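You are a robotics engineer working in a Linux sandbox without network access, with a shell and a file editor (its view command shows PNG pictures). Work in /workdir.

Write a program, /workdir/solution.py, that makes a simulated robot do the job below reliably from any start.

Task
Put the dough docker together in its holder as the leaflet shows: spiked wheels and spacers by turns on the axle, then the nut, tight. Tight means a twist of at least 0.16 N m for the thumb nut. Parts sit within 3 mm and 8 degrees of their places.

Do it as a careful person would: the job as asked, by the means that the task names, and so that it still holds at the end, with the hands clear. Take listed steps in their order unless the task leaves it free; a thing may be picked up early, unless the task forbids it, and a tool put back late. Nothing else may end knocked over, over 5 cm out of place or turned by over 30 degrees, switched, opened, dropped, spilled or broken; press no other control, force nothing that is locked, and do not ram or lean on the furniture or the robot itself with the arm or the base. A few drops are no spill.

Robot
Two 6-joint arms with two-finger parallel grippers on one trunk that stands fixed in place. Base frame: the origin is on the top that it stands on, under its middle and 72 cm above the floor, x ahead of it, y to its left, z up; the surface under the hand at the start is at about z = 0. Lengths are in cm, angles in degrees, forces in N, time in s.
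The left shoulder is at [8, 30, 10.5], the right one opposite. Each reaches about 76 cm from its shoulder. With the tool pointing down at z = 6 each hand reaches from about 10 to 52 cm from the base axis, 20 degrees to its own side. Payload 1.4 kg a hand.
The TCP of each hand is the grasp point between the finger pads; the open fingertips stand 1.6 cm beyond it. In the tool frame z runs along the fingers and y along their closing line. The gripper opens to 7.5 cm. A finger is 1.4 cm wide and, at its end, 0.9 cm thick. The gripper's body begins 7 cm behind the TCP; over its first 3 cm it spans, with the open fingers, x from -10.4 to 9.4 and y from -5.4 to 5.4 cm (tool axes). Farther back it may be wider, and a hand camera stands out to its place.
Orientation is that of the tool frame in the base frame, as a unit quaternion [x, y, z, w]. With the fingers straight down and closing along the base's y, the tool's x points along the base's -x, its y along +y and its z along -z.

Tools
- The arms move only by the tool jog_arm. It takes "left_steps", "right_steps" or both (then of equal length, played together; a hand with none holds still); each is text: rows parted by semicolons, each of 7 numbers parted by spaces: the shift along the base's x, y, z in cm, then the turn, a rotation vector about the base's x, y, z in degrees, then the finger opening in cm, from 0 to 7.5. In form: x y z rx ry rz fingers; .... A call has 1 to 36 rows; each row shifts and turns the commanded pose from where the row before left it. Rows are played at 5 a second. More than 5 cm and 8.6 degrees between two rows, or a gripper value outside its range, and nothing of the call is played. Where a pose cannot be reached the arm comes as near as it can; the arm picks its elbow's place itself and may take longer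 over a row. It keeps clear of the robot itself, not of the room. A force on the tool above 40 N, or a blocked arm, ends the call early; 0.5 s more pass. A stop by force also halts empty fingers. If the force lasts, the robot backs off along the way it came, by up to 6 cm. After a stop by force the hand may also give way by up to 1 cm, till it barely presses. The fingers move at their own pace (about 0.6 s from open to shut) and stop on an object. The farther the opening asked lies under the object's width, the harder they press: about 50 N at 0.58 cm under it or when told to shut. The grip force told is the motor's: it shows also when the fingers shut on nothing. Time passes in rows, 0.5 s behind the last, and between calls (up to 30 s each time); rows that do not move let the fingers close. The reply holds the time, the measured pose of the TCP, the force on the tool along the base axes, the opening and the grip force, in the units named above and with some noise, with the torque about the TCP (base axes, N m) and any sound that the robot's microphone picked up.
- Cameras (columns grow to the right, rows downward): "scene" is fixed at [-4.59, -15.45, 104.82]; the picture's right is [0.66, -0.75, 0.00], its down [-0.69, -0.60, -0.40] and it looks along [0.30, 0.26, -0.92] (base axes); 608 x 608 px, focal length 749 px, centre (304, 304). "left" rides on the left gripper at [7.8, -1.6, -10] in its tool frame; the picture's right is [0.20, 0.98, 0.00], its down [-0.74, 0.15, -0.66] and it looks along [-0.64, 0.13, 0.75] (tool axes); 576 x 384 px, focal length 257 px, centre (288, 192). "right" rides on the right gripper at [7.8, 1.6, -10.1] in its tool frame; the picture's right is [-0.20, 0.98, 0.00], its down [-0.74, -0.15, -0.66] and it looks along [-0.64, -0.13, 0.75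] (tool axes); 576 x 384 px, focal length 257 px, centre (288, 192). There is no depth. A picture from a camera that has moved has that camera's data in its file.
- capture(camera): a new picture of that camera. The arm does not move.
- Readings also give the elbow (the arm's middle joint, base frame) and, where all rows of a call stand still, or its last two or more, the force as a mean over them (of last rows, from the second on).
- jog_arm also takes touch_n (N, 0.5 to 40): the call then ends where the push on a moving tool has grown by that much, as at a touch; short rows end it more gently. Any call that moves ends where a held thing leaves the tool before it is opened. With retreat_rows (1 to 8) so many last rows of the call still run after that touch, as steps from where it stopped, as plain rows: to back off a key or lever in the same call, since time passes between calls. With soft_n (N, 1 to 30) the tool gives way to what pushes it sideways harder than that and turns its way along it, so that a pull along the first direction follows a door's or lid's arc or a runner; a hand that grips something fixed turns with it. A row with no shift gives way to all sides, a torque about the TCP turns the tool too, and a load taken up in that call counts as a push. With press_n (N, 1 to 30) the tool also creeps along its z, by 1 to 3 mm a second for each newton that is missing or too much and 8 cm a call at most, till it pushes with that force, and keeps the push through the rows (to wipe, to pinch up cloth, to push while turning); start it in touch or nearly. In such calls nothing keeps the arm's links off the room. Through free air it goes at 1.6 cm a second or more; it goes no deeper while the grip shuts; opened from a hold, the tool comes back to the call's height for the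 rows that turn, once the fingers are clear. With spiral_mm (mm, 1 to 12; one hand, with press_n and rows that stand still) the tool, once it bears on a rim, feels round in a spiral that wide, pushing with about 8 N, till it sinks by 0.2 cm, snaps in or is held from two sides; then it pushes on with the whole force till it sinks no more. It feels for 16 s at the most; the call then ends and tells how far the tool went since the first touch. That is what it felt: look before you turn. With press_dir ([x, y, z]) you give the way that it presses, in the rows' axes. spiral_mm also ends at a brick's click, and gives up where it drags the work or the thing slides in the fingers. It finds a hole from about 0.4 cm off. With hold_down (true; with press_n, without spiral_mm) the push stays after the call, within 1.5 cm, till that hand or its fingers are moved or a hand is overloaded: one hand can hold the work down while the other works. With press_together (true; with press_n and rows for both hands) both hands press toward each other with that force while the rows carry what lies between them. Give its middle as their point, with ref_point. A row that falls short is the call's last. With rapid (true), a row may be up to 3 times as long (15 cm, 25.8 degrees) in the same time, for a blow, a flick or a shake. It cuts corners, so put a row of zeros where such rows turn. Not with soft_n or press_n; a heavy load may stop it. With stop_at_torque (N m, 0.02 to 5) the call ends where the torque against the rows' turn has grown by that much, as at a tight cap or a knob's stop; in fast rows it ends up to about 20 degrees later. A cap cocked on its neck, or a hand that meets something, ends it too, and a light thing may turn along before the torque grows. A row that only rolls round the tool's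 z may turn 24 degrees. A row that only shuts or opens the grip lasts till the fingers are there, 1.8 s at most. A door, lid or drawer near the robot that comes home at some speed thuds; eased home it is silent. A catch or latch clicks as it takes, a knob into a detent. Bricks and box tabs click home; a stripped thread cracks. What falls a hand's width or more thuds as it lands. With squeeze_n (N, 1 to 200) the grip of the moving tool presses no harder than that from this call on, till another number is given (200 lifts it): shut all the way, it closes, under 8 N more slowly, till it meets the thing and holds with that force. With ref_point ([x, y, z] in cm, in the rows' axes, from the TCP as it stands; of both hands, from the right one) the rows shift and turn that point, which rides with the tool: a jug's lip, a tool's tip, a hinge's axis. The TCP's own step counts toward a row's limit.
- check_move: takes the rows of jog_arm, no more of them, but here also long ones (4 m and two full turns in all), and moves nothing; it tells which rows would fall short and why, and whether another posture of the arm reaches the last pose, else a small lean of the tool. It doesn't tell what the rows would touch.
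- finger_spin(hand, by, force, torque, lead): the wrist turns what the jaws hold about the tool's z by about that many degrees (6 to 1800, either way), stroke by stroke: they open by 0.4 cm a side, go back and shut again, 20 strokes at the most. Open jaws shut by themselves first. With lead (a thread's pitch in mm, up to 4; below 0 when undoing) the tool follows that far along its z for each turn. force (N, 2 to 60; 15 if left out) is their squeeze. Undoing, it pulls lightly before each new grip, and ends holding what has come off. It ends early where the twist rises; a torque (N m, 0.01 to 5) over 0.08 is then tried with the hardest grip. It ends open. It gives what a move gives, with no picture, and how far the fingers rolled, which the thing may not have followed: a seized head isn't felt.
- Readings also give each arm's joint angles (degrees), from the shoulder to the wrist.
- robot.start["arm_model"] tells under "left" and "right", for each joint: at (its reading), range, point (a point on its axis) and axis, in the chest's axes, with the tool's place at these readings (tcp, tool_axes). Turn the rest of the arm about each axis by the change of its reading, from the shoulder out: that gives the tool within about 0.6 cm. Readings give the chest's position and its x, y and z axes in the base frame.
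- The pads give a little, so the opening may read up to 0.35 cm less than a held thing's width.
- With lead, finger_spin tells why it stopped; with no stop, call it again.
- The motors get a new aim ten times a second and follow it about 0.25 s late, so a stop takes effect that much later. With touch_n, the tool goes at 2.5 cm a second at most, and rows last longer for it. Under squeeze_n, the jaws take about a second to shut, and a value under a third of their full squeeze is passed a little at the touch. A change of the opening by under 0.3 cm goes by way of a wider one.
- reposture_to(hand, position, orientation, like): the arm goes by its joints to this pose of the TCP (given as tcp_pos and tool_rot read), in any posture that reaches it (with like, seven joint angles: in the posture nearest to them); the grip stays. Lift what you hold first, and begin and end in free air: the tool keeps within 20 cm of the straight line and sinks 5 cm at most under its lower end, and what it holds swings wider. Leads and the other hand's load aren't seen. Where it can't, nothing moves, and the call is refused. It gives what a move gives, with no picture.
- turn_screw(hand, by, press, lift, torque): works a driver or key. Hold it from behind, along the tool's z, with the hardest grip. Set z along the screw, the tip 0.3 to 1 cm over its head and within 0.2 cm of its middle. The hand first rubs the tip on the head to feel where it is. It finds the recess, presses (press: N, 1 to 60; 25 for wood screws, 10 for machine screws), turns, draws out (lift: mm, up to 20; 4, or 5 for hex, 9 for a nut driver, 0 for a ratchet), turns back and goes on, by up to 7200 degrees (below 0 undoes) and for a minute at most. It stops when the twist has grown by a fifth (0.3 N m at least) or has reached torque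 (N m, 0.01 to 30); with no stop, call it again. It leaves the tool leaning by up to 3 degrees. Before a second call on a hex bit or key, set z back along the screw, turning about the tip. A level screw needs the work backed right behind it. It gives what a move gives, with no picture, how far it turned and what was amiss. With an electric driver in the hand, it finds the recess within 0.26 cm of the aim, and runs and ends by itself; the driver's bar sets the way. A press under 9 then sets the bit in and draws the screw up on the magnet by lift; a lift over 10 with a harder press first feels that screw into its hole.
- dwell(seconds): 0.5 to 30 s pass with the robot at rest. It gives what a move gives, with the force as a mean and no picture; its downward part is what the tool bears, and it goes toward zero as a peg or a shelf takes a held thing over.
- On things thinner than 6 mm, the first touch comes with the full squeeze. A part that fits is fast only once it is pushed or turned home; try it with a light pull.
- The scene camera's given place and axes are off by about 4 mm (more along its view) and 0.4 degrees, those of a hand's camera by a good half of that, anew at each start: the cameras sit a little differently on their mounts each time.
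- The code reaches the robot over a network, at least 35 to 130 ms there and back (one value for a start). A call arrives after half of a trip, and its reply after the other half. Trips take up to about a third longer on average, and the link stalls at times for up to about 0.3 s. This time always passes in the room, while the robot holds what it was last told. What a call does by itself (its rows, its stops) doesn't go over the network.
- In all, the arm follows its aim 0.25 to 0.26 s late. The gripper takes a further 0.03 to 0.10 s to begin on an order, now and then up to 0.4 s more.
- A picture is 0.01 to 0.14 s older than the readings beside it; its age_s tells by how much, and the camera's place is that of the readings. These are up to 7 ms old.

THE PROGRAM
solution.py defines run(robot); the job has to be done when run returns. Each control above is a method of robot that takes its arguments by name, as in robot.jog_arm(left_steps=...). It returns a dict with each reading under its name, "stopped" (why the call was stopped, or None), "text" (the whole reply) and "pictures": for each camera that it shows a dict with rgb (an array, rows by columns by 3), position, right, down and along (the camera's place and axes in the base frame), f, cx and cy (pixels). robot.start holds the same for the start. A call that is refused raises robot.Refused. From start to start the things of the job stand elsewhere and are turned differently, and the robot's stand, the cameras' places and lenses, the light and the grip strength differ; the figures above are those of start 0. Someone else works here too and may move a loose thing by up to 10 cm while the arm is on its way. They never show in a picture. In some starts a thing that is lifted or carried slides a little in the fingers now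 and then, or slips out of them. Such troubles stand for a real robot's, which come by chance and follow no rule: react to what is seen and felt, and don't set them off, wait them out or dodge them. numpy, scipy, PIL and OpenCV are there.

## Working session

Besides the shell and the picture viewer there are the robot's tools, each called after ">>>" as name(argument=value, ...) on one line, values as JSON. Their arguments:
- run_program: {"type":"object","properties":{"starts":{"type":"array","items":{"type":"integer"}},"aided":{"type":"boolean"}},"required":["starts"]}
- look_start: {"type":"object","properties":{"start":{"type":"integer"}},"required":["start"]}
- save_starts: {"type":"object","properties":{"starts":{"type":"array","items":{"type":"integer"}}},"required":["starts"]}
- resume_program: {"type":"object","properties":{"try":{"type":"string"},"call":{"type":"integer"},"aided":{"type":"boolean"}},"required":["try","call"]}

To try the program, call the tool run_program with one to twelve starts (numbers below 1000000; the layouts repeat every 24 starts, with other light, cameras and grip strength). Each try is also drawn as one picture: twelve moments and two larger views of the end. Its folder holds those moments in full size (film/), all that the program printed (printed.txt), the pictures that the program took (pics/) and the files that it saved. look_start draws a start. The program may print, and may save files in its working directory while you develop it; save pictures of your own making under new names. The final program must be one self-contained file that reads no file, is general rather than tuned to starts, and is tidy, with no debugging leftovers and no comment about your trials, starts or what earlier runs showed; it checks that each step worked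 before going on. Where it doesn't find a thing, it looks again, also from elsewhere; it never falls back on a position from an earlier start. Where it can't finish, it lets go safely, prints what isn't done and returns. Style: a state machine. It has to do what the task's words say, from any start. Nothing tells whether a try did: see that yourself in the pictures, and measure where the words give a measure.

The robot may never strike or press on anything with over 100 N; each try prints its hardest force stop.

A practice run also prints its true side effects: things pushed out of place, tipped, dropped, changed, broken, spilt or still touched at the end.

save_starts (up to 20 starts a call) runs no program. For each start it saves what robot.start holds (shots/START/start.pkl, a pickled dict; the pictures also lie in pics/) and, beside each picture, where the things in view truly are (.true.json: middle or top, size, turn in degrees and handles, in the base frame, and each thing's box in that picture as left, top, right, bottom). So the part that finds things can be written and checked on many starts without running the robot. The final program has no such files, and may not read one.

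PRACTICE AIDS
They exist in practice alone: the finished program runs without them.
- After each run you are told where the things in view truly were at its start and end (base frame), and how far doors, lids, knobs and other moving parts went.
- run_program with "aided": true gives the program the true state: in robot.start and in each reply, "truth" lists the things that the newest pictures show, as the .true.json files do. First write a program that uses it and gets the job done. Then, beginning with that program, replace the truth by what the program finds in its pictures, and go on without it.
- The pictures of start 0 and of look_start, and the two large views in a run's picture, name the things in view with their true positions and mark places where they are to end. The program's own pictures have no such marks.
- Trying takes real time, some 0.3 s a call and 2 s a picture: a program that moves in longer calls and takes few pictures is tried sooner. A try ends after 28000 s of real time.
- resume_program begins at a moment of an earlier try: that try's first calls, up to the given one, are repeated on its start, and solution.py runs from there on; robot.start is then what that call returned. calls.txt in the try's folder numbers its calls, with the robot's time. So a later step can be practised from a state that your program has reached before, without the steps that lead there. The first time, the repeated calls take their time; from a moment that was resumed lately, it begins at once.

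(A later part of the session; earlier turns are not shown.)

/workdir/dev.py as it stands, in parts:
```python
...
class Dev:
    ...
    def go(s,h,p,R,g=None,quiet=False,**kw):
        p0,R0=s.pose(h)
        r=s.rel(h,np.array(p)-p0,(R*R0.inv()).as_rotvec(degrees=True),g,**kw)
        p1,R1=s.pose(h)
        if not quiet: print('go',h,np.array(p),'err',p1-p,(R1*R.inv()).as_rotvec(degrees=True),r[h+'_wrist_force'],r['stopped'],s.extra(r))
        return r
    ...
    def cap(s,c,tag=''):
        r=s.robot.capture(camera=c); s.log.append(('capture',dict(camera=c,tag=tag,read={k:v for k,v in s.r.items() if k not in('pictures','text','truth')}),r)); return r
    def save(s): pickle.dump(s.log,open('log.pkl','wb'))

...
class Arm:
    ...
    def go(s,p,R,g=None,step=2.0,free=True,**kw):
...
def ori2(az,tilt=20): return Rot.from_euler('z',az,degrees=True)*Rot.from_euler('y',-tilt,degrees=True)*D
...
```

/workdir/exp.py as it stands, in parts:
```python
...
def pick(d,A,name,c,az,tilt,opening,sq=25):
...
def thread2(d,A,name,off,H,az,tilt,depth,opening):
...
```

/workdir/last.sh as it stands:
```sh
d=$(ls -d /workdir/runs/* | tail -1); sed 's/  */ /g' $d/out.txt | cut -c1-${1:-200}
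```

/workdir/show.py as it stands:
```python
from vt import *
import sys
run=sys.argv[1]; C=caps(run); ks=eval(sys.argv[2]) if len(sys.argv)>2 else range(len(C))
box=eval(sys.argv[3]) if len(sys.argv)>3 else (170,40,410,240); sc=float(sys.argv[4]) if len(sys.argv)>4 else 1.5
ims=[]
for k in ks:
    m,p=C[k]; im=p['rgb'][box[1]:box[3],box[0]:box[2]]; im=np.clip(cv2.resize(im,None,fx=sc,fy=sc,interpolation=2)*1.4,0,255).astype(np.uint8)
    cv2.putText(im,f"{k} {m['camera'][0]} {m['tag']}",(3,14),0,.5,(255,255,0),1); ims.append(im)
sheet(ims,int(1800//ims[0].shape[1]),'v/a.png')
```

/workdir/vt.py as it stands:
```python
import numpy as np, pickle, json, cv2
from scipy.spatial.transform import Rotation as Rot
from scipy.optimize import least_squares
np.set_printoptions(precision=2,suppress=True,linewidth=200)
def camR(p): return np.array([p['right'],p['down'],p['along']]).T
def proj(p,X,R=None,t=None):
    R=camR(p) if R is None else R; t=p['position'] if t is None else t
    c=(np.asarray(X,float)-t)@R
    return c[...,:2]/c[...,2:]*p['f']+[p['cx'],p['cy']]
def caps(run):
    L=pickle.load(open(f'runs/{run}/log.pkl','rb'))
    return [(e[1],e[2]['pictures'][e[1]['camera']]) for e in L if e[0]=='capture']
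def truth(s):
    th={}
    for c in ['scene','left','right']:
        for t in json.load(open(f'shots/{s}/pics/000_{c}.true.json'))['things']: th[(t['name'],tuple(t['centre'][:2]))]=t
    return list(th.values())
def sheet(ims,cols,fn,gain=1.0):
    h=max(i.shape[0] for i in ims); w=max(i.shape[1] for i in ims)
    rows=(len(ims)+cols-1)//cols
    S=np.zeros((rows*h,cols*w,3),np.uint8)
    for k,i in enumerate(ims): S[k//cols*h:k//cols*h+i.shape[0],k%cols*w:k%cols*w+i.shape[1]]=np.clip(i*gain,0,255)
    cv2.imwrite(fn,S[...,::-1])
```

>>> run_program(starts=[0], aided=true)

```text
start 0: the program crashed; ended at 242 s after 217 calls; force stops 0; side effects: none; picture: runs/011_start0/film.png
truly, at the start (base frame, cm): spiked wheel middle [6.8, 14.6, 0.7], turned 77.0 degrees; spacer middle [18.0, -6.4, 0.6], turned 61.0 degrees; spiked wheel middle [18.6, 17.7, 0.7], turned 120.0 degrees; spacer middle [11.9, -4.0, 0.6], turned -147.0 degrees; spiked wheel middle [21.3, 8.5, 0.7], turned -12.0 degrees; spacer middle [23.5, -8.1, 0.6], turned 54.0 degrees; spiked wheel middle [33.3, 24.3, 0.7], turned -145.0 degrees; spacer middle [24.3, -13.3, 0.6], turned -151.0 degrees; spiked wheel middle [39.6, 14.8, 0.7], turned 154.0 degrees; thumb nut middle [31.0, -7.7, 0.9], turned -56.0 degrees; roof panel middle [38.0, -25.0, 4.9], turned -90.0 degrees; roof panel middle [42.5, -25.0, 4.9], turned -90.0 degrees; window gable middle [33.5, -25.0, 5.7], turned -90.0 degrees; door gable middle [29.0, -25.0, 5.7], turned -90.0 degrees; large panel holder middle [31.3, -25.0, 1.0], turned -90.0 degrees; gingerbread wall middle [24.5, -25.0, 3.3], turned -90.0 degrees
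truly, at the end (base frame, cm): spiked wheel middle [6.8, 14.6, 0.7], turned 77.0 degrees; spiked wheel middle [18.6, 17.7, 0.7], turned 120.0 degrees; spacer middle [22.9, 2.0, 6.6], turned -142.0 degrees; spiked wheel middle [21.3, 8.5, 0.7], turned -12.0 degrees; spacer middle [22.9, 2.0, 7.8], turned 104.0 degrees; spiked wheel middle [23.0, 2.1, 2.7], turned 170.0 degrees; spacer middle [24.3, -13.3, 0.6], turned -151.0 degrees; spiked wheel middle [23.0, 2.1, 5.3], turned 111.0 degrees; thumb nut middle [31.0, -7.7, 0.9], turned -56.0 degrees; door gable middle [29.0, -25.0, 5.7], turned -90.0 degrees; gingerbread wall middle [20.0, -25.0, 3.3], turned -90.0 degrees; gingerbread wall middle [24.5, -25.0, 3.3], turned -90.0 degrees; window gable middle [33.5, -25.0, 5.7], turned -90.0 degrees; roof panel middle [38.0, -25.0, 4.9], turned -90.0 degrees; docker frame middle [31.7, 2.0, 8.3], turned 0.0 degrees; large panel holder middle [31.3, -25.0, 1.0], turned -90.0 degrees
Traceback (most recent call last):
  File "solution.py", line 13, in run
    thread2(d,L,'spiked wheel',off,H,-55,20,dw[k],7.3)
    ~~~~~~~^^^^^^^^^^^^^^^^^^^^^^^^^^^^^^^^^^^^^^^^^^^
  File "/workdir/exp.py", line 56, in thread2
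    glide(A,at(.7),R,lag); lag=A.u.copy(); e,w=A.err(at(.7),R); print('dry',e,w,lag)
    ~~~~~^^^^^^^^^^^^^^^^
  File "/workdir/exp.py", line 39, in glide
    A.play([(c+qa)/2,qa],free=False)
    ~~~~~~^^^^^^^^^^^^^^^^^^^^^^^^^^
  File "/workdir/dev.py", line 74, in play
    r=s.d.rows(s.h,rows,**kw); s.sync(); s.u=qs[-1]-s.q
  File "/workdir/dev.py", line 21, in rows
    return s.call('jog_arm',**{h+'_steps':'; '.join(' '.join('%.3f'%v for v in r) for r in rows)},**kw)
           ~~~~~~^^^^^^^^^^^^^^^^^^^^^^^^^^^^^^^^^^^^^^^^^^^^^^^^^^^^^^^^^^^^^^^^^^^^^^^^^^^^^^^^^^^^^^
  File "/workdir/dev.py", line 17, in call
    r=getattr(s.robot,name)(**kw)
Refused: row 1 steps farther than a row can; nothing moved
```

```bash
cd /workdir; sh last.sh 220
```

```text
settle [0.2 0.13 0.18 0.16 0.15 0.05] [-0.05 -0.01 -0.01] [-0.15 -0.15 -0.01]
grip 0 5.56 21.2 16.9
0 [0.23 0.15 1.31]
0 [0.14 0.16 1.3 ]
dry [-0.05 0.01 -0.1 ] [0.83 0.7 0.11] [-0.01 -0.97 1.02 -1.18 0.08 -0.06]
dry [-0.04 0. -0.15] [-0.29 0.12 0.08] [ 0.02 -0.67 0.3 -0.58 0.25 -0.12]
real [ 0.01 -0.05 0.02] [0.12 0.16 0.11] [2.5, -2.7, 1.6]
low [-0.07 -0.03 0.02] [0.12 0.16 0.11] [2.1, -3.7, 2.1] [-0.11 -0.83 0.55 -0.88 0.19 -0.28]
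grip 7.3 7.34 0.1 36.0
[('spiked wheel', [23.0, 2.0, 2.7], 0), ('docker frame', [31.7, 2.0, 8.3], 0)]
settle [0.12 0.09] [ 0.05 -0.08 -0.14] [-0.3 0.03 -0.2 ]
grip 0 1.68 23.3 50.7
1 [ 0.09 -0.17 1.44]
1 [0.1 0. 1.47]
dry [ 0.06 0.08 -0.3 ] [-0.7 0.41 -0.32] [ 0.02 -0.87 0.49 -0.41 -0.07 -0.31]
dry [-0.04 -0.07 0.14] [-0.23 -0.04 0.04] [-0.03 -0.97 0.99 -1. -0.15 -0.31]
dry [-0.03 0.05 -0.03] [-0.08 -0.08 0.05] [-0.16 -1.02 0.98 -0.93 -0.24 -0.32]
real [0.1 0.15 0.82] [ 1.2 -0.66 -0.04] [0.4, 4.2, 6.5]
real [0.07 0.03 0.18] [ 0.3 -0.25 -0.04] [1.8, 1.8, 1.7]
low [ 0.04 0.01 -0.03] [-0.02 -0.16 -0.05] [1.3, 4.0, 1.3] [-0.2 -1. 0.88 -0.76 -0.43 -0.32]
grip 3.3 3.29 0.1 74.7
[('spacer', [22.9, 2.0, 4.0], 0), ('spiked wheel', [23.0, 2.0, 2.7], 0), ('docker frame', [31.6, 2.0, 8.3], 0)]
settle [0.05] [-0.01 0.04 -0.15] [0.18 0.07 0.04]
grip 0 5.51 23.1 88.0
0 [0.16 0.22 1.07]
0 [0.18 0.28 1.12]
dry [ 0.01 -0.04 -0. ] [0.8 0.44 0.1 ] [-0.05 -0.97 1.21 -1.15 -0.11 -0.2 ]
dry [ 0.01 0.08 -0.04] [-0.07 0. 0.02] [ 0.05 -0.72 0.82 -0.92 -0.09 -0.2 ]
dry [0.05 0. 0.19] [-0.34 -0.25 -0.03] [ 0.13 -0.45 0.89 -0.84 -0.06 -0.11]
real [-0.02 0.04 -0.14] [ 0.26 0.08 -0.06] [2.1, -3.5, 2.7]
low [-0.04 0.02 -0.26] [0.39 0.14 0.04] [2.5, -2.8, 1.8] [ 0.04 -0.72 0.67 -0.71 -0.15 -0.11]
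grip 7.3 7.35 0.1 109.2
[('spacer', [23.0, 2.1, 4.0], 0), ('spiked wheel', [23.0, 2.0, 2.7], 0), ('spiked wheel', [23.0, 2.1, 5.3], 0), ('docker frame', [31.7, 2.0, 8.3], 0)]
settle [0.21 0.03] [-0.01 -0.03 -0.05] [0.05 0.17 0.06]
grip 0 1.7 22.1 123.4
1 [ 0.15 -0.09 1.38]
1 [ 0.12 -0.01 1.41]
dry [ 0.01 -0. -0.01] [-0.34 0.46 -0.22] [ 0.11 -0.69 0.93 -0.9 0.13 -0.17]
dry [0.02 0.01 0.09] [ 0.07 0.15 -0.06] [ 0.18 -0.75 1.2 -1.07 0.24 -0.14]
real [-0. 0.02 -0.04] [ 0.07 -0.12 0.06] [2.9, 6.2, 4.0]
low [-0.04 -0.01 -0.03] [0.11 0.03 0.09] [1.9, 3.7, 1.7] [ 0.17 -0.63 0.99 -0.92 0.33 -0.1 ]
grip 3.3 3.31 0.0 141.7
[('spacer', [22.9, 2.0, 4.0], 0), ('spacer', [22.9, 2.0, 6.6], 0), ('spiked wheel', [23.0, 2.0, 2.7], 0), ('spiked wheel', [23.0, 2.0, 5.3], 0), ('docker frame', [31.7, 2.0, 8.3], 0)]
settle [0.11 0.13 0.13 0.14 0.14 0.15 0.15 0.15] [-0.15 0.02 7.53] [-0.25 -0.39 -0.06]
grip 0 0.0 38.1 161.6
0 [2.63 0.07 8.36]
0 [ 3.34 -0.03 9.02]
 limit [118.17 94.95 60.76 -3.76 87.07 117.72]
 limit [116.84 102.5 48.46 -8.56 87.01 117.66]
 limit [116.42 100.24 42.87 -10.92 86.97 117.6 ]
dry [-1.35 5.55 -2.22] [ 0.96 -0.47 3.79] [ 3.29 14.62 -22.15 6.93 -1.13 -0.2 ]
dry [-0.74 0.72 -1.62] [-0.25 -0.71 0.16] [ 2.6 20.16 -33.28 13.17 -1.88 -0.89]
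dry [-0.61 0.64 -0.87] [-0.51 -0.68 0.28] [ 2.14 24.59 -41.21 17.5 -2.39 -1.5 ]
real [-0.11 0.03 -0.3 ] [ 0.12 0.25 -0.27] [-0.8, -0.3, 1.9]
low [ 0.79 -1.26 1.28] [ 0.03 0.07 -0.25] [-1.1, -0.4, 2.6] [ 2.15 20.15 -32.9 13.67 -2.23 -1.29]
grip 7.3 7.25 0.0 181.2
 limit [116.46 102.24 54.46 -2.95 86.86 117.49]
 limit [116.43 101.44 46.51 -8.51 86.94 117.57]
 limit [116.42 100.24 42.87 -10.92 86.97 117.6 ]
[('spacer', [22.9, 2.0, 4.0], 0), ('spacer', [22.9, 2.0, 6.6], 0), ('spiked wheel', [23.0, 2.0, 2.7], 0), ('spiked wheel', [23.0, 2.0, 5.3], 0), ('docker frame', [31.7, 2.0, 8.3], 0)]
settle [0.21 0.1 0.09] [-0.07 -0.06 -0.08] [0.09 0.37 0.26]
grip 0 1.76 24.3 196.2
1 [ 0.15 -0.16 1.26]
0 [ 0.16 -0.04 1.26]
dry [ 0.01 0.23 -0.17] [-0.68 0.79 -0.1 ] [ 0.02 -1.38 1.46 -1.04 0.35 -0.09]
dry [-0.03 0.01 0.02] [ 0.08 -0.1 -0.09] [-0.05 -1.3 1.39 -0.98 0.29 -0.18]
real [ 0.01 -0.01 0.08] [ 0.29 -0.25 -0.04] [3.7, 5.1, 2.4]
low [ 0.06 -0.03 0.11] [ 0.3 -0.22 -0.19] [2.6, 4.5, 3.3] [-0.02 -0.95 1.17 -0.72 0.09 -0.36]
grip 3.3 3.29 0.1 215.4
[('spacer', [22.9, 2.1, 4.0], 0), ('spacer', [22.9, 2.0, 6.6], 0), ('spacer', [22.9, 2.0, 7.8], 0), ('spiked wheel', [23.0, 2.1, 2.7], 0), ('spiked wheel', [23.0, 2.1, 5.3], 0), ('docker frame', [31.7, 2.0, 8.3], 0)]
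settle [0.22 0.22 0.22 0.22 0.23 0.23 0.23 0.2 ] [-0.16 0.18 9.79] [0.09 0.43 0.1 ]
grip 0 0.0 0.0 236.3
0 [ 3.39 0.19 10.56]
0 [ 3.39 0.19 10.56]
 limit [110.7 83.07 74.42 -1.88 84.01 110.3 ]
 limit [113.2 91.8 61.62 -5.99 85.09 112.96]
 limit [114.85 100.51 47.6 -11.36 86.11 115.48]
 limit [115.79 97.61 33.83 -17.33 86.82 117.27]
 limit [116.09 93.46 26.12 -20.91 87.08 117.91]
```

View /workdir/runs/011_start0/film.png

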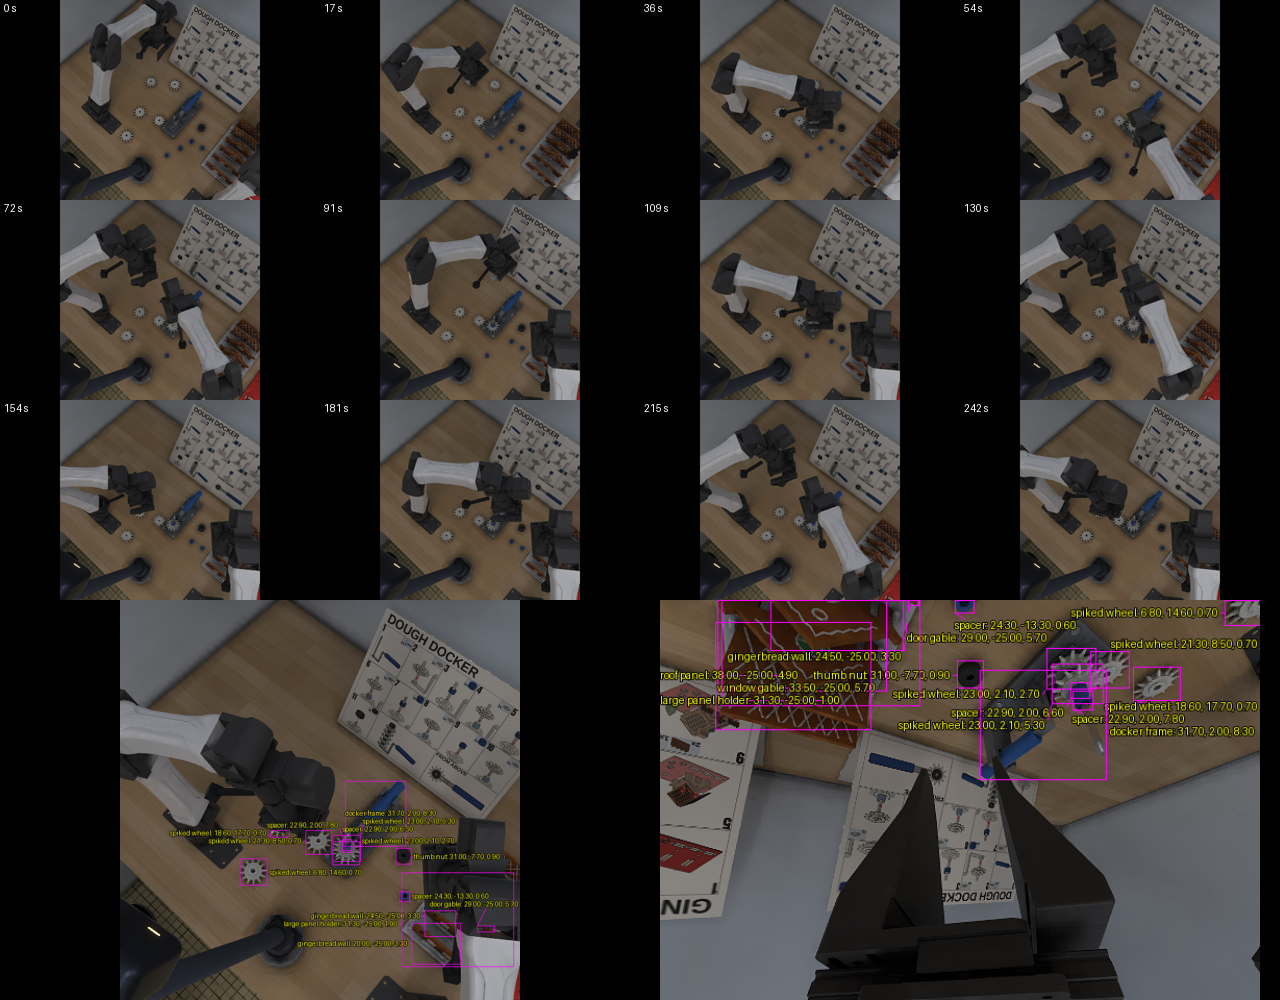

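```bash
cd /workdir; cat > t1.py <<'EOF'
import pickle,numpy as np
L=pickle.load(open('runs/011_start0/log.pkl','rb'))
print(L[0][1]['arm_model']['left'])
for i,e in enumerate(L):
    if e[0]=='jog_arm' and 145<e[2]['time']<160:
        r=e[2]; print(i,r['time'],r['left_tcp_pos'],r['left_joint angles'],r['left_wrist_force'],[l for l in r['text'].split('\n') if ':' not in l[:20]])
print(L[i][2]['text'])
EOF
python t1.py; sed -n 120,135p runs/011_start0/calls.txt | cut -c1-150
```

```text
{'at': [0.53, 25.13, 0.0, 76.05, 79.59, 89.3, 0.61], 'range': [[-148.0, 173.0], [-88.0, 118.0], [0.0, 0.0], [2.0, 175.0], [-88.0, 88.0], [2.0, 178.0], [-118.0, 118.0]], 'point': [[6.0, 30.0, -4.09], [8.0, 29.98, 0.0], [8.0, 29.98, 0.0], [19.21, 29.88, 23.9], [44.41, 29.64, 25.04], [48.26, 29.61, 17.59], [44.26, 29.61, 14.11]], 'axis': [[0.0, 0.0, -1.0], [0.0092, 1.0, 0.0], [0.0, 0.0, 0.0], [0.0092, 1.0, 0.0], [0.0092, 1.0, 0.0], [0.9999, -0.0092, -0.0133], [0.0134, 0.0122, 0.9998]], 'slides': [False, False, False, False, False, False, False], 'tcp': [39.69, 29.44, 1.08], 'tool_axes': [[-0.9999, -0.0014, 0.0134], [-0.0016, 0.9999, -0.0121], [-0.0134, -0.0122, -0.9998]]}
127 146.1 [24.38, 20.36, 23.86] [24.0, -18.7, 0.0, 93.5, 83.4, 80.0, -20.9] [-0.2, -0.4, 0.8] ["right joints allow a turn about the tool's z of: [140.0, -120.0]"]
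128 147.6 [18.98, 18.41, 19.7] [40.1, -25.3, 0.0, 106.9, 80.2, 86.5, -6.5] [3.3, 0.1, 4.7] ["left joints allow a turn about the tool's z of: [120.0, -140.0]"]
129 149.5 [18.88, 18.39, 9.33] [40.8, -30.4, 0.0, 133.6, 58.4, 87.1, -5.9] [2.7, -0.1, 1.8] ["left hand out of reach, approached as far as the arm can: row 6 (row 6: the arm would meet the robot's body; short by 0.8 cm and 0.0 degrees)", "left joints allow a turn about the tool's z of: [110.0, -130.0]"]
131 150.7 [18.9, 18.37, 9.25] [40.7, -30.4, 0.0, 133.8, 58.1, 87.1, -5.9] [1.2, -0.4, 1.2] ["left hand out of reach, approached as far as the arm can: row 2 (row 2: the arm would meet the robot's body; short by 0.7 cm and 0.0 degrees)", "left joints allow a turn about the tool's z of: [110.0, -130.0]"]
132 151.5 [18.89, 18.38, 9.24] [40.7, -30.4, 0.0, 133.8, 58.1, 87.1, -5.9] [0.8, -0.6, 2.2] ["left hand out of reach, approached as far as the arm can: row 1 (row 1: the arm would meet the robot's body; short by 3.2 cm and 3.0 degrees)", "left joints allow a turn about the tool's z of: [110.0, -130.0]"]
133 152.3 [18.89, 18.38, 9.24] [40.7, -30.4, 0.0, 133.8, 58.1, 87.1, -5.9] [0.8, 0.6, 2.1] ["left hand out of reach, approached as far as the arm can: row 1 (row 1: the arm would meet the robot's body; short by 3.4 cm and 3.0 degrees)", "left joints allow a turn about the tool's z of: [110.0, -130.0]"]
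134 153.1 [18.87, 18.35, 9.09] [40.8, -30.4, 0.0, 134.1, 57.7, 87.1, -5.9] [1.9, -0.7, 1.3] ["left hand out of reach, approached as far as the arm can: row 1 (row 1: the arm would meet the robot's body; short by 3.1 cm and 3.0 degrees)", "left joints allow a turn about the tool's z of: [110.0, -130.0]"]
135 154.0 [18.87, 18.35, 9.08] [40.8, -30.4, 0.0, 134.1, 57.7, 87.1, -5.9] [1.3, 0.1, 1.1] ["left hand out of reach, approached as far as the arm can: row 1 (row 1: the arm would meet the robot's body; short by 3.4 cm and 3.0 degrees)", "left joints allow a turn about the tool's z of: [110.0, -130.0]"]
136 154.8 [18.86, 18.35, 9.08] [40.8, -30.4, 0.0, 134.2, 57.7, 87.1, -5.9] [1.7, -0.7, 1.5] ["left hand out of reach, approached as far as the arm can: row 1 (row 1: the arm would meet the robot's body; short by 3.2 cm and 3.0 degrees)", "left joints allow a turn about the tool's z of: [110.0, -130.0]"]
137 155.6 [18.86, 18.35, 9.08] [40.8, -30.4, 0.0, 134.2, 57.7, 87.1, -5.9] [1.0, 0.5, 1.6] ["left hand out of reach, approached as far as the arm can: row 1 (row 1: the arm would meet the robot's body; short by 3.2 cm and 3.0 degrees)", "left joints allow a turn about the tool's z of: [110.0, -130.0]"]
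138 156.4 [18.86, 18.35, 9.07] [40.8, -30.4, 0.0, 134.2, 57.7, 87.1, -5.9] [0.4, 0.6, 0.8] ["left hand out of reach, approached as far as the arm can: row 1 (row 1: the arm would meet the robot's body; short by 3.3 cm and 3.0 degrees)", "left joints allow a turn about the tool's z of: [110.0, -130.0]"]
139 157.2 [18.86, 18.35, 9.07] [40.8, -30.4, 0.0, 134.2, 57.7, 87.1, -5.9] [1.5, -0.1, 1.3] ["left hand out of reach, approached as far as the arm can: row 1 (row 1: the arm would meet the robot's body; short by 3.4 cm and 3.0 degrees)", "left joints allow a turn about the tool's z of: [110.0, -130.0]"]
taken
120 137.5 s capture
121 139.6 s jog_arm
122 139.7 s capture
123 141.7 s jog_arm
124 141.8 s capture
125 143.7 s jog_arm
126 143.8 s capture
127 146.1 s jog_arm
128 147.6 s jog_arm
129 149.5 s jog_arm
130 149.6 s capture
131 150.7 s jog_arm
132 151.5 s jog_arm
133 152.3 s jog_arm
134 153.1 s jog_arm
135 154.0 s jog_arm
```

```bash
cd /workdir; cp solution.py stack1.py; cat > solution.py <<'EOF'
import sys; sys.path.insert(0,'/workdir')
from exp import *
def run(robot):
    sys.stdout=open('out.txt','w',buffering=1)
    d=Dev(robot); L=Arm(d,'left'); Rr=Arm(d,'right'); out=[]
    rng=np.random.default_rng(0)
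    try:
        L.go([32,24,20],ori2(-10,20)); Rr.go([38,-30,22],ori2(0,25))
        t0=time.time()
        for k in range(900):
            h='left'; A=L
            while True:
                c=np.array([rng.uniform(-2,32),rng.uniform(-14,50),2.0])
                r=np.hypot(c[0]-6,c[1]-30)
                if r<10 or (r>26 and np.hypot(c[0],c[1])>22) or np.hypot(c[0],c[1])<6: continue
                az=np.degrees(np.arctan2(c[1]-30,c[0]-6))+rng.uniform(-115,115); t=rng.choice([20,20,20,10,0]); R=ori2(az,t)
                q,e,m=A.K.ik(c,R.as_matrix(),np.array([-np.degrees(np.arctan2(c[1]-30,c[0]-6)),-10,130,50,90,0.]))
                if e<.01 and m.min()>1: break
            q0=A.q; qu,e,m=A.K.ik(c+[0,0,12],R.as_matrix(),q)
            rows=[]; p0,R0=A.K.fk(q0)
            for qq in [q0+(qu-q0)*f for f in (.25,.5,.75,1)]+[qu+(q-qu)*f for f in (.5,1)]:
                p,Rm=A.K.fk(qq); rows.append([*(p-p0),*Rot.from_matrix(Rm@R0.T).as_rotvec(degrees=True),7.5]); p0,R0=p,Rm
            try: r=robot.check_move(left_steps='; '.join(' '.join('%.3f'%v for v in r) for r in rows))
            except robot.Refused as ex: print('ref',ex); continue
            out.append((c,az,t,q,qu,r['text']))
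            if k<12: print(c,az,t,q,{k:v for k,v in r.items()})
        print(time.time()-t0)
    finally: pickle.dump(out,open('chk.pkl','wb'))
EOF
```

```text
(no output)
```

>>> run_program(starts=[0])

```text
start 0: the program ran to its end; ended at 102 s after 902 calls; force stops 0; side effects: none; picture: runs/012_start0/film.png
truly, at the start (base frame, cm): spiked wheel middle [6.8, 14.6, 0.7], turned 77.0 degrees; spacer middle [18.0, -6.4, 0.6], turned 61.0 degrees; spiked wheel middle [18.6, 17.7, 0.7], turned 120.0 degrees; spacer middle [11.9, -4.0, 0.6], turned -147.0 degrees; spiked wheel middle [21.3, 8.5, 0.7], turned -12.0 degrees; spacer middle [23.5, -8.1, 0.6], turned 54.0 degrees; spiked wheel middle [33.3, 24.3, 0.7], turned -145.0 degrees; spacer middle [24.3, -13.3, 0.6], turned -151.0 degrees; spiked wheel middle [39.6, 14.8, 0.7], turned 154.0 degrees; thumb nut middle [31.0, -7.7, 0.9], turned -56.0 degrees; roof panel middle [38.0, -25.0, 4.9], turned -90.0 degrees; roof panel middle [42.5, -25.0, 4.9], turned -90.0 degrees; window gable middle [33.5, -25.0, 5.7], turned -90.0 degrees; door gable middle [29.0, -25.0, 5.7], turned -90.0 degrees; large panel holder middle [31.3, -25.0, 1.0], turned -90.0 degrees; gingerbread wall middle [24.5, -25.0, 3.3], turned -90.0 degrees
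truly, at the end (base frame, cm): spiked wheel middle [6.8, 14.6, 0.7], turned 77.0 degrees; spacer middle [18.0, -6.4, 0.6], turned 61.0 degrees; spiked wheel middle [18.6, 17.7, 0.7], turned 120.0 degrees; spacer middle [11.9, -4.0, 0.6], turned -147.0 degrees; spiked wheel middle [21.3, 8.5, 0.7], turned -12.0 degrees; spacer middle [23.5, -8.1, 0.6], turned 54.0 degrees; spiked wheel middle [33.3, 24.3, 0.7], turned -145.0 degrees; spacer middle [24.3, -13.3, 0.6], turned -151.0 degrees; spiked wheel middle [39.6, 14.8, 0.7], turned 154.0 degrees; thumb nut middle [31.0, -7.7, 0.9], turned -56.0 degrees; roof panel middle [38.0, -25.0, 4.9], turned -90.0 degrees; roof panel middle [42.5, -25.0, 4.9], turned -90.0 degrees; window gable middle [33.5, -25.0, 5.7], turned -90.0 degrees; door gable middle [29.0, -25.0, 5.7], turned -90.0 degrees; large panel holder middle [31.3, -25.0, 1.0], turned -90.0 degrees; gingerbread wall middle [24.5, -25.0, 3.3], turned -90.0 degrees
```

```bash
cd /workdir; sh last.sh 700
```

```text
[19.66 3.27 2. ] -168.51619171339757 20 [ 60.14 13.25 113.19 60.13 71.07 -109.47] {'stopped': None, 'text': 'every row is in reach', 'every row is in reach': '', 'pictures': {}}
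[25.65 44.42 2. ] 60.79046561435455 20 [-34.65 -9.42 137.5 33.83 98.67 24.76] {'stopped': None, 'text': 'every row is in reach', 'every row is in reach': '', 'pictures': {}}
[22.8 20.79 2. ] 71.34386210781811 20 [ 33.25 -10.97 137.91 58.3 109.33 105.49] {'stopped': None, 'text': 'every row is in reach', 'every row is in reach': '', 'pictures': {}}
[-1.91 40.87 2. ] 18.747296817529815 0 [-106.92 -30.25 150.8 59.46 90.01 -88.18] {'stopped': None, 'text': "left hand would fall short: row 6 (row 6: the arm would meet the robot's body; short by 4.3 cm and 0.0 degrees; no clear posture reaches the last pose from here)", 'left hand would fall short': "row 6 (row 6: the arm would meet the robot's body; short by 4.3 cm and 0.0 degrees; no clear posture reaches the last pose from here)", 'pictures': {}}
[27.35 20.65 2. ] -69.71072399192171 20 [ 20.77 -9.9 137.48 38.99 75.06 -47.17] {'stopped': None, 'text': 'every row is in reach', 'every row is in reach': '', 'pictures': {}}
[-1.04 -6.05 2. ] -61.80312900465479 20 [102.64 17.97 107.57 39.08 102.93 39.08] {'stopped': None, 'text': "left hand would fall short: row 4, 5, 6 (row 4: the arm would meet the robot's body; short by 4.4 cm and 4.0 degrees; no clear posture reaches the last pose from here)", 'left hand would fall short': "row 4, 5, 6 (row 4: the arm would meet the robot's body; short by 4.4 cm and 4.0 degrees; no clear posture reaches the last pose from here)", 'pictures': {}}
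[20. 25.38 2. ] -44.99449410353867 20 [ 15.25 -35.72 152.67 45.52 80.23 -28.24] {'stopped': None, 'text': "left hand would fall short: row 5, 6 (row 5: the arm would meet the robot's body; short by 1.8 cm and 0.0 degrees; no clear posture reaches the last pose from here; it does with the tool turned by [-10.0, 10.0, -5.0] degrees about the base axes)", 'left hand would fall short': "row 5, 6 (row 5: the arm would meet the robot's body; short by 1.8 cm and 0.0 degrees; no clear posture reaches the last pose from here; it does with the tool turned by [-10.0, 10.0, -5.0] degrees about the base axes)", 'pictures': {}}
[31.35 29.87 2. ] 34.32238699702706 0 [ -4.64 9.07 119.42 51.53 90. 29.68] {'stopped': None, 'text': 'every row is in reach', 'every row is in reach': '', 'pictures': {}}
[21.41 10.89 2. ] -135.04933658815472 20 [ 47.51 -1.46 129.49 51.09 70.03 -87.39] {'stopped': None, 'text': 'every row is in reach', 'every row is in reach': '', 'pictures': {}}
[15.86 5.86 2. ] -71.03986486249552 10 [ 67.96 2.78 125.45 41.79 89.47 -3.04] {'stopped': None, 'text': 'every row is in reach', 'every row is in reach': '', 'pictures': {}}
[ 9.49 11.06 2. ] 10.202625976043706 20 [ 84.2 -12.58 139.08 55.11 109.94 94.68] {'stopped': None, 'text': 'every row is in reach', 'every row is in reach': '', 'pictures': {}}
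[19.19 -8.62 2. ] 5.361333059451894 20 [ 73.3 31.03 87.96 56.93 109.6 77.95] {'stopped': None, 'text': 'every row is in reach', 'every row is in reach': '', 'pictures': {}}
297.5542860031128
```

```bash
cd /workdir; cat > t2.py <<'EOF'
import pickle,numpy as np,cv2,re
O=pickle.load(open('runs/012_start0/chk.pkl','rb'))
from collections import Counter
print(Counter(re.sub(r'[\d.]+','',t.split('(')[1].split(';')[0]) if '(' in t else t for *_,t in O))
im=np.full((700,1400,3),255,np.uint8)
for c,az,t,q,qu,txt in O:
    ok='every' in txt; r=np.hypot(c[0]-6,c[1]-30); rel=(az-np.degrees(np.arctan2(c[1]-30,c[0]-6))+180)%360-180
    col=(0,160,0) if ok else (0,0,255)
    if np.hypot(c[0],c[1])>20 and r<28:
        p=(int(350+rel*2.8),int(690-(r-9)*35)); cv2.circle(im,p,{20:5,10:3,0:1}[t],col,-1)
    if t==20 and r>20:
        p=np.array([1150-c[1]*14,600-c[0]*18]); e=p+12*np.array([-np.sin(np.radians(az)),-np.cos(np.radians(az))])
        cv2.circle(im,tuple(p.astype(int)),3,col,-1); cv2.line(im,tuple(p.astype(int)),tuple(e.astype(int)),col,1)
for r in range(10,28,2): cv2.putText(im,str(r),(0,int(690-(r-9)*35)),0,.5,(0,0,0))
for a in range(-120,121,30): cv2.putText(im,str(a),(int(340+a*2.8),695),0,.5,(0,0,0))
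cv2.circle(im,(1150,600),8,(0,0,0),-1); cv2.circle(im,(1150-420,600-108),8,(0,0,0),-1)
cv2.imwrite('v/a.png',im)
EOF
python t2.py
```

```text
Counter({'every row is in reach': 527, "row : the arm would meet the robot's body": 280, 'row : joint  at its end ': 93})
```

View /workdir/v/a.png

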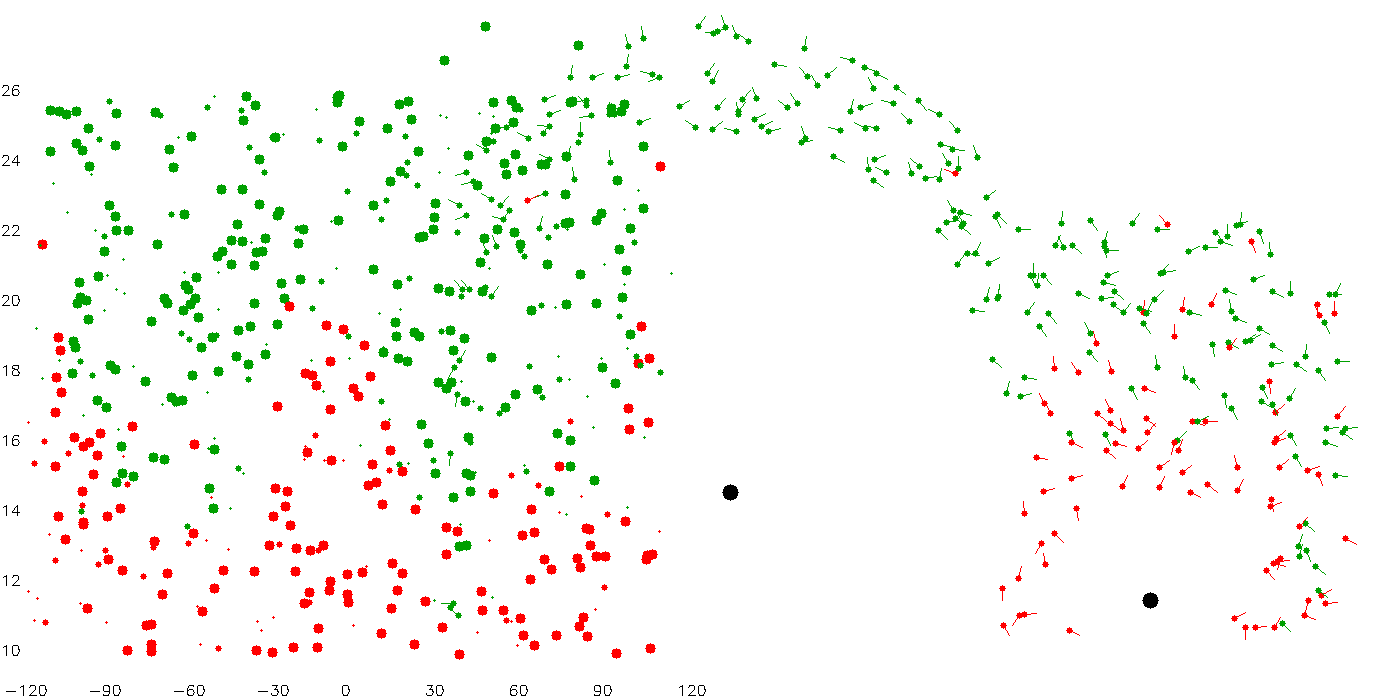

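```bash
cd /workdir; cat > solution.py <<'EOF'
import sys; sys.path.insert(0,'/workdir')
from exp import *
def run(robot):
    sys.stdout=open('out.txt','w',buffering=1)
    d=Dev(robot); L=Arm(d,'left'); Rr=Arm(d,'right')
    try:
        W=[((33.3,24.3),-10),((39.6,14.8),-11),((18.6,17.7),1),((6.8,14.6),-42),((21.3,8.5),33)]
        S=[((18,-6.4),30),((11.9,-4),50),((23.5,-8.1),10),((24.3,-13.3),10)]
        dw=[5,5,5,3,1.5]; ds=[5,5,4,2]
        for k in range(2,5):
            off,H=pick(d,L,'spiked wheel',W[k][0],W[k][1],20,7.5)
            thread2(d,L,'spiked wheel',off,H,-55,20,dw[k],7.3)
            L.go([24,20,24],ori2(-45,25),step=3)
            if k==4: break
            off,H=pick(d,Rr,'spacer',S[k][0],S[k][1],20,4.0)
            thread2(d,Rr,'spacer',off,H,60,20,ds[k],3.3)
            Rr.go([22,-18,24],ori2(45,25),step=3)
        L.go([22,15,24],ori2(-60,25),step=3); d.cap('left','obs'); d.cap('scene')
    finally: d.save()
EOF
```

```text
(no output)
```

>>> resume_program(try="011_start0", call=127, aided=true)

```text
start 0: the program ran to its end; ended at 353 s after 181 calls; force stops 3, the hardest at 51 N; side effects: none; picture: runs/013_start0/film.png
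truly, at the start (base frame, cm): spiked wheel middle [6.8, 14.6, 0.7], turned 77.0 degrees; spacer middle [18.0, -6.4, 0.6], turned 61.0 degrees; spiked wheel middle [18.6, 17.7, 0.7], turned 120.0 degrees; spacer middle [11.9, -4.0, 0.6], turned -147.0 degrees; spiked wheel middle [21.3, 8.5, 0.7], turned -12.0 degrees; spacer middle [23.5, -8.1, 0.6], turned 54.0 degrees; spiked wheel middle [33.3, 24.3, 0.7], turned -145.0 degrees; spacer middle [24.3, -13.3, 0.6], turned -151.0 degrees; spiked wheel middle [39.6, 14.8, 0.7], turned 154.0 degrees; thumb nut middle [31.0, -7.7, 0.9], turned -56.0 degrees; roof panel middle [38.0, -25.0, 4.9], turned -90.0 degrees; roof panel middle [42.5, -25.0, 4.9], turned -90.0 degrees; window gable middle [33.5, -25.0, 5.7], turned -90.0 degrees; door gable middle [29.0, -25.0, 5.7], turned -90.0 degrees; large panel holder middle [31.3, -25.0, 1.0], turned -90.0 degrees; gingerbread wall middle [24.5, -25.0, 3.3], turned -90.0 degrees
truly, at the end (base frame, cm): spiked wheel middle [6.8, 14.6, 0.7], turned 77.0 degrees; spiked wheel middle [23.0, 2.0, 6.7], turned 20.0 degrees; spacer middle [31.7, 20.9, 0.6], turned -162.0 degrees; spiked wheel middle [18.1, 8.3, 0.7], turned -4.0 degrees; spacer middle [23.0, 2.0, 8.0], turned 65.0 degrees; spiked wheel middle [22.9, 2.0, 2.7], turned 165.0 degrees; spacer middle [23.0, 2.0, 9.2], turned -130.0 degrees; spiked wheel middle [23.0, 2.0, 5.3], turned 90.0 degrees; thumb nut middle [31.0, -7.7, 0.9], turned -56.0 degrees; door gable middle [29.0, -25.0, 5.7], turned -90.0 degrees; gingerbread wall middle [20.0, -25.0, 3.3], turned -90.0 degrees; gingerbread wall middle [24.5, -25.0, 3.3], turned -90.0 degrees; docker frame middle [31.7, 2.0, 8.3], turned 0.0 degrees; window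 gable middle [33.5, -25.0, 5.7], turned -90.0 degrees; roof panel middle [38.0, -25.0, 4.9], turned -90.0 degrees; large panel holder middle [31.3, -25.0, 1.0], turned -90.0 degrees
```

```bash
cd /workdir; sh last.sh 220; ls runs; tail -3 $(ls -d runs/* | tail -1)/calls.txt
```

```text
settle [0.47 0.4 0.39 0.39 0.35 0.34 0.32 0.3 ] [-0.2 0.18 0.05] [ 0.69 0.7 -0.3 ]
grip 0 2.91 22.2 163.2
4 [2.2 0.71 0.69]
5 [2.22 0.6 0.61]
 limit [127.91 65.68 72.43 0.49 75.07 75.74]
dry [-0.03 0.04 -0.1 ] [0.99 0.49 0.01] [-0.04 -1. 1.13 -1.31 -0.1 -0.09]
dry [ 0.01 0.01 -0.08] [-0.1 -0.1 -0.13] [-0.02 -0.78 0.66 -0.87 -0.08 0.02]
real [ 0.01 -0.05 0.03] [-0.33 -0.23 -0.03] [0.9, -1.6, 0.0]
low [-0. -0.03 0.1 ] [-0.33 -0.23 -0.03] [2.0, -4.8, 1.6] [-0.09 -0.55 0.56 -0.7 -0.17 0.03]
grip 7.3 7.29 0.1 182.9
[('spacer', [22.9, 2.0, 4.0], 0), ('spiked wheel', [22.9, 2.0, 6.7], 0), ('spiked wheel', [22.9, 1.9, 2.7], 0), ('spiked wheel', [23.0, 1.9, 5.3], 0), ('docker frame', [31.7, 2.0, 8.3], 0)]
settle [0.28 0.16 0.11 0.05] [0.01 0.05 0.13] [ 0.14 -0.09 0.15]
grip 0 1.72 25.7 199.7
3 [ 0.2 -0.11 1.22]
3 [ 0.2 -0.15 1.25]
dry [ 0.09 0.12 -0.03] [-0.77 0.76 -0.27] [ 0.17 -1.38 1.81 -1.43 0.26 -0.15]
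dry [-0. -0.07 0.03] [ 0.39 0.08 -0.13] [ 0.35 -0.88 1.2 -0.97 0.51 -0.3 ]
dry [-0.04 0.09 0.26] [ 0.54 -0.27 0.15] [ 0.3 -0.53 1.26 -0.76 0.68 -0.25]
real [-0.04 0.01 -0.26] [-0.44 0.26 0.11] [2.3, 2.5, 3.0]
low [-0.09 -0.02 -0.25] [-0.58 0.06 0.06] [2.7, 3.9, 1.9] [ 0.12 -0.91 1.23 -0.91 0.52 -0.3 ]
grip 3.3 3.31 0.1 221.4
[('spacer', [22.9, 2.0, 4.0], 0), ('spiked wheel', [22.9, 2.0, 6.7], 0), ('spacer', [22.9, 2.0, 8.0], 0), ('spiked wheel', [22.9, 2.0, 2.7], 0), ('spiked wheel', [23.0, 2.0, 5.3], 0), ('docker frame', [31.6, 2.0, 8.3], 0
settle [0.22 0.2 0.19 0.2 0.2 0.2 0.21 0.21] [-0.14 0.16 1.8 ] [0.15 0.24 0.09]
grip 0 0.07 0.1 242.5
0 [0.9 0.18 3.25]
0 [3.07 0.16 9.03]
 limit [86.6 59.77 69.28 -1.29 75.58 77.4 ]
 limit [115.75 98.24 60.93 -0.36 87.31 117.39]
 limit [116.14 99.97 58.33 -1.22 87.06 117.86]
dry [-0.19 0.02 -0.1 ] [0.46 0.75 0.01] [-0.05 -0.43 0.38 -0.72 0.37 -0.14]
dry [-0. -0.22 0.04] [-0.21 0.18 -0.19] [-0.13 -0.75 0.82 -0.69 0.65 -0.09]
dry [-0.11 0.03 0.08] [-0.04 0.21 -0.27] [-0.13 -0.81 1.11 -1.08 0.95 0.06]
real [-0.03 0.09 -0.16] [0.13 0.14 0.02] [1.1, -4.0, 4.1]
low [-0.07 0.08 -0.12] [0.23 0.09 0.03] [2.1, -3.5, 2.4] [-0.17 -0.7 0.74 -1.02 0.91 0.02]
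grip 7.3 7.29 0.0 263.8
 limit [116.13 99.11 60.94 0.49 87.07 117.86]
 limit [116.14 99.97 58.33 -1.22 87.06 117.86]
[('spacer', [22.9, 2.0, 4.0], 0), ('spiked wheel', [22.9, 2.0, 6.7], 0), ('spacer', [22.9, 2.0, 8.0], 0), ('spiked wheel', [22.9, 2.0, 2.7], 0), ('spiked wheel', [23.0, 2.0, 5.3], 0), ('docker frame', [31.6, 2.0, 8.3], 0
settle [0.18 0.18 0.14 0.02] [0.01 0.02 0.01] [ 0.17 0.11 -0.06]
grip 0 1.68 23.2 280.3
1 [ 0.22 -0.23 1.43]
1 [ 0.27 -0.07 1.43]
dry [ 0.07 0.07 -0.07] [-0.69 0.8 -0.16] [ 0.23 -1.23 1.5 -1.27 0.36 -0.12]
dry [-0.05 0.06 -0.1 ] [-0.06 0.34 0.06] [ 0.28 -1.39 1.49 -1.23 0.7 -0.13]
dry [-0.03 0.03 0.03] [0.06 0.13 0.1 ] [ 0.28 -1.43 1.59 -1.29 0.83 -0.14]
real [0.09 0.01 0.16] [ 0.47 -0.28 -0.12] [0.7, 1.4, 0.1]
low [0.03 0.04 0.17] [ 0.35 -0.35 -0.04] [3.6, 5.4, 4.4] [ 0.27 -1.18 1.62 -1.13 0.76 -0.15]
grip 3.3 3.27 0.0 301.8
[('spacer', [22.9, 2.0, 4.0], 0), ('spiked wheel', [22.9, 2.0, 6.7], 0), ('spacer', [22.9, 2.0, 8.0], 0), ('spiked wheel', [22.9, 2.0, 2.7], 0), ('spacer', [22.9, 2.0, 9.2], 0), ('spiked wheel', [23.0, 2.0, 5.3], 0), ('d
 limit [120.69 82.36 84.6 -0.9 69.89 51.65]
 limit [119.22 84.52 86.07 -2.92 69.35 44.47]
 limit [118.12 86.32 85.66 -4.61 69.16 38.69]
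 limit [117.35 87.67 84.69 -5.87 69.16 34.46]
 limit [116.9 88.5 84.07 -6.64 69.22 31.89]
 limit [116.76 88.78 83.86 -6.9 69.25 31.03]
 !! stopped in row 2 (left hand): the force on the tool passed its limit at 51 N (the readings are from after the stop); the commanded pose is now the measured one []
 !! stopped in row 2 (left hand): the force on the tool passed its limit at 41 N (the readings are from after the stop); the commanded pose is now the measured one []
 !! stopped in row 2 (left hand): the force on the tool passed its limit at 41 N (the readings are from after the stop); the commanded pose is now the measured one []
settle [0.46 1.02 0.51 1.31 1.14 1.12 1.89 1.39] [0.62 1.28 1.19] [ 6.84 -3.37 4.73]
grip 0 0.0 36.9 325.2
6 [1.4 0.93 1.69]
0 [-1.32 -6.92 0.92]
 limit [116.52 87.54 82.42 -1.83 71.49 30.97]
 limit [116.69 88.87 83.51 -7.28 69.85 31.01]
 limit [116.76 89.5 80.73 -9.31 69.25 31.03]
dry [-0.23 -0.08 0. ] [0.6 0.95 0.13] [-0.22 -0.88 1.12 -1.33 0.24 -0.43]
dry [-0.09 -0.05 0.09] [-0.11 0.25 -0.21] [-0.29 -0.97 1.43 -1.65 0.45 -0.45]
dry [-0.06 0.04 0.01] [ 0.01 0.19 -0.29] [-0.25 -0.91 1.4 -1.77 0.66 -0.17]
real [-0.02 0.01 -0.03] [0.13 0.02 0.01] [1.8, -3.1, 2.3]
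low [ 0.01 -0.04 -0.04] [0.13 0.03 0.01] [1.7, -3.0, 3.6] [-0.3 -1.07 1.49 -1.77 0.66 -0.09]
grip 7.3 7.22 0.1 347.6
[('spacer', [23.0, 2.0, 4.0], 0), ('spiked wheel', [23.0, 2.0, 6.7], 0), ('spacer', [23.0, 2.0, 8.0], 0), ('spiked wheel', [22.9, 2.0, 2.7], 0), ('spacer', [23.0, 2.0, 9.2], 0), ('spiked wheel', [23.0, 2.0, 5.3], 0), ('d
003_start0
004_start0
005_start0
006_start0
007_start0
008_start0
009_start0
010_start0
011_start0
012_start0
013_start0
306 352.8 s jog_arm
307 352.9 s capture
308 353.0 s capture
```

View /workdir/runs/013_start0/film.png

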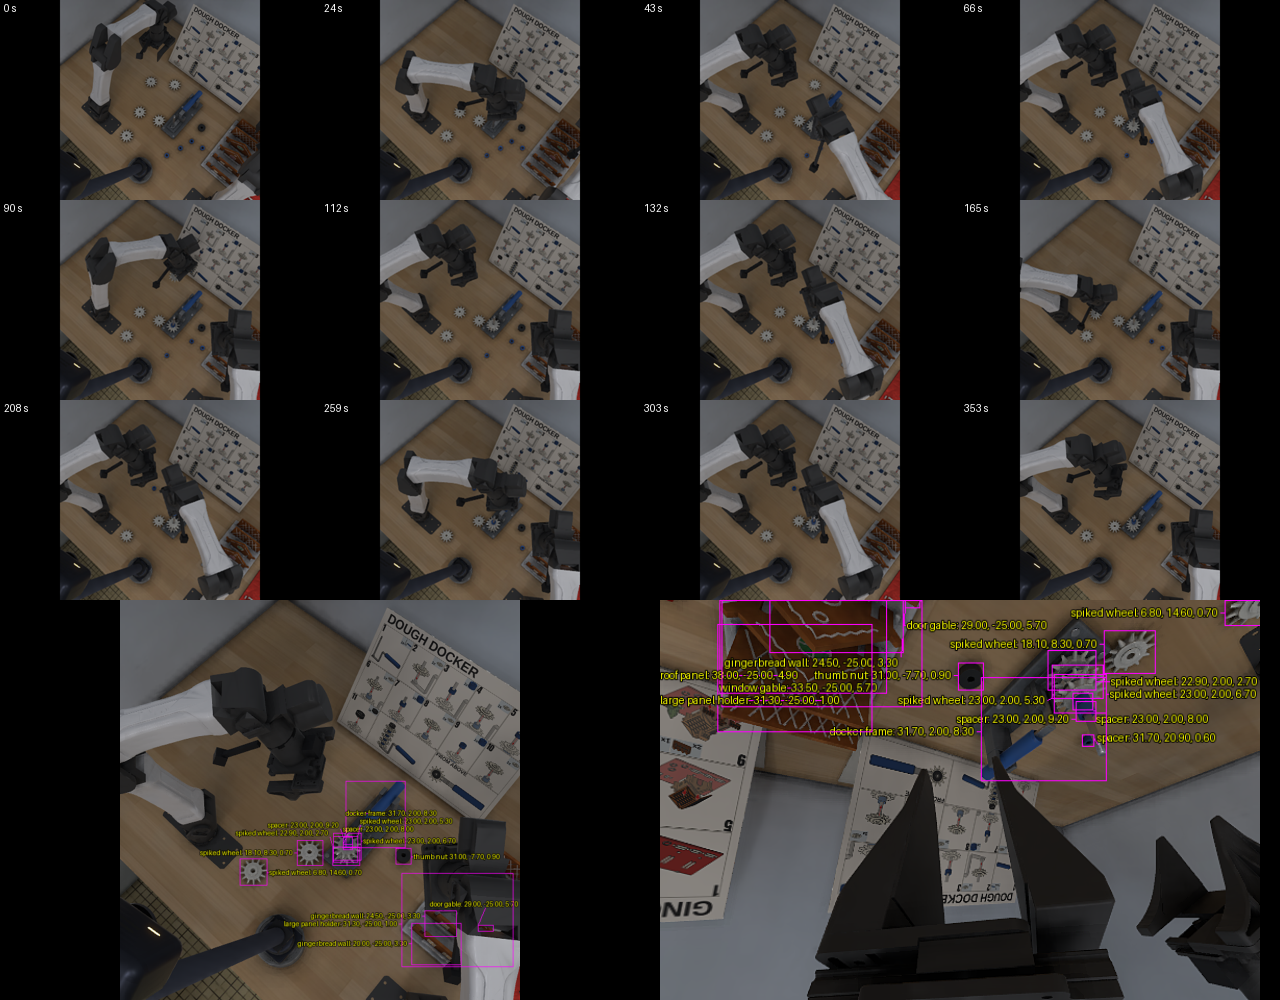

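```bash
cd /workdir; python show.py 013_start0 "range(0,12)" "(60,0,520,300)" 0.95
```

```text
(no output)
```

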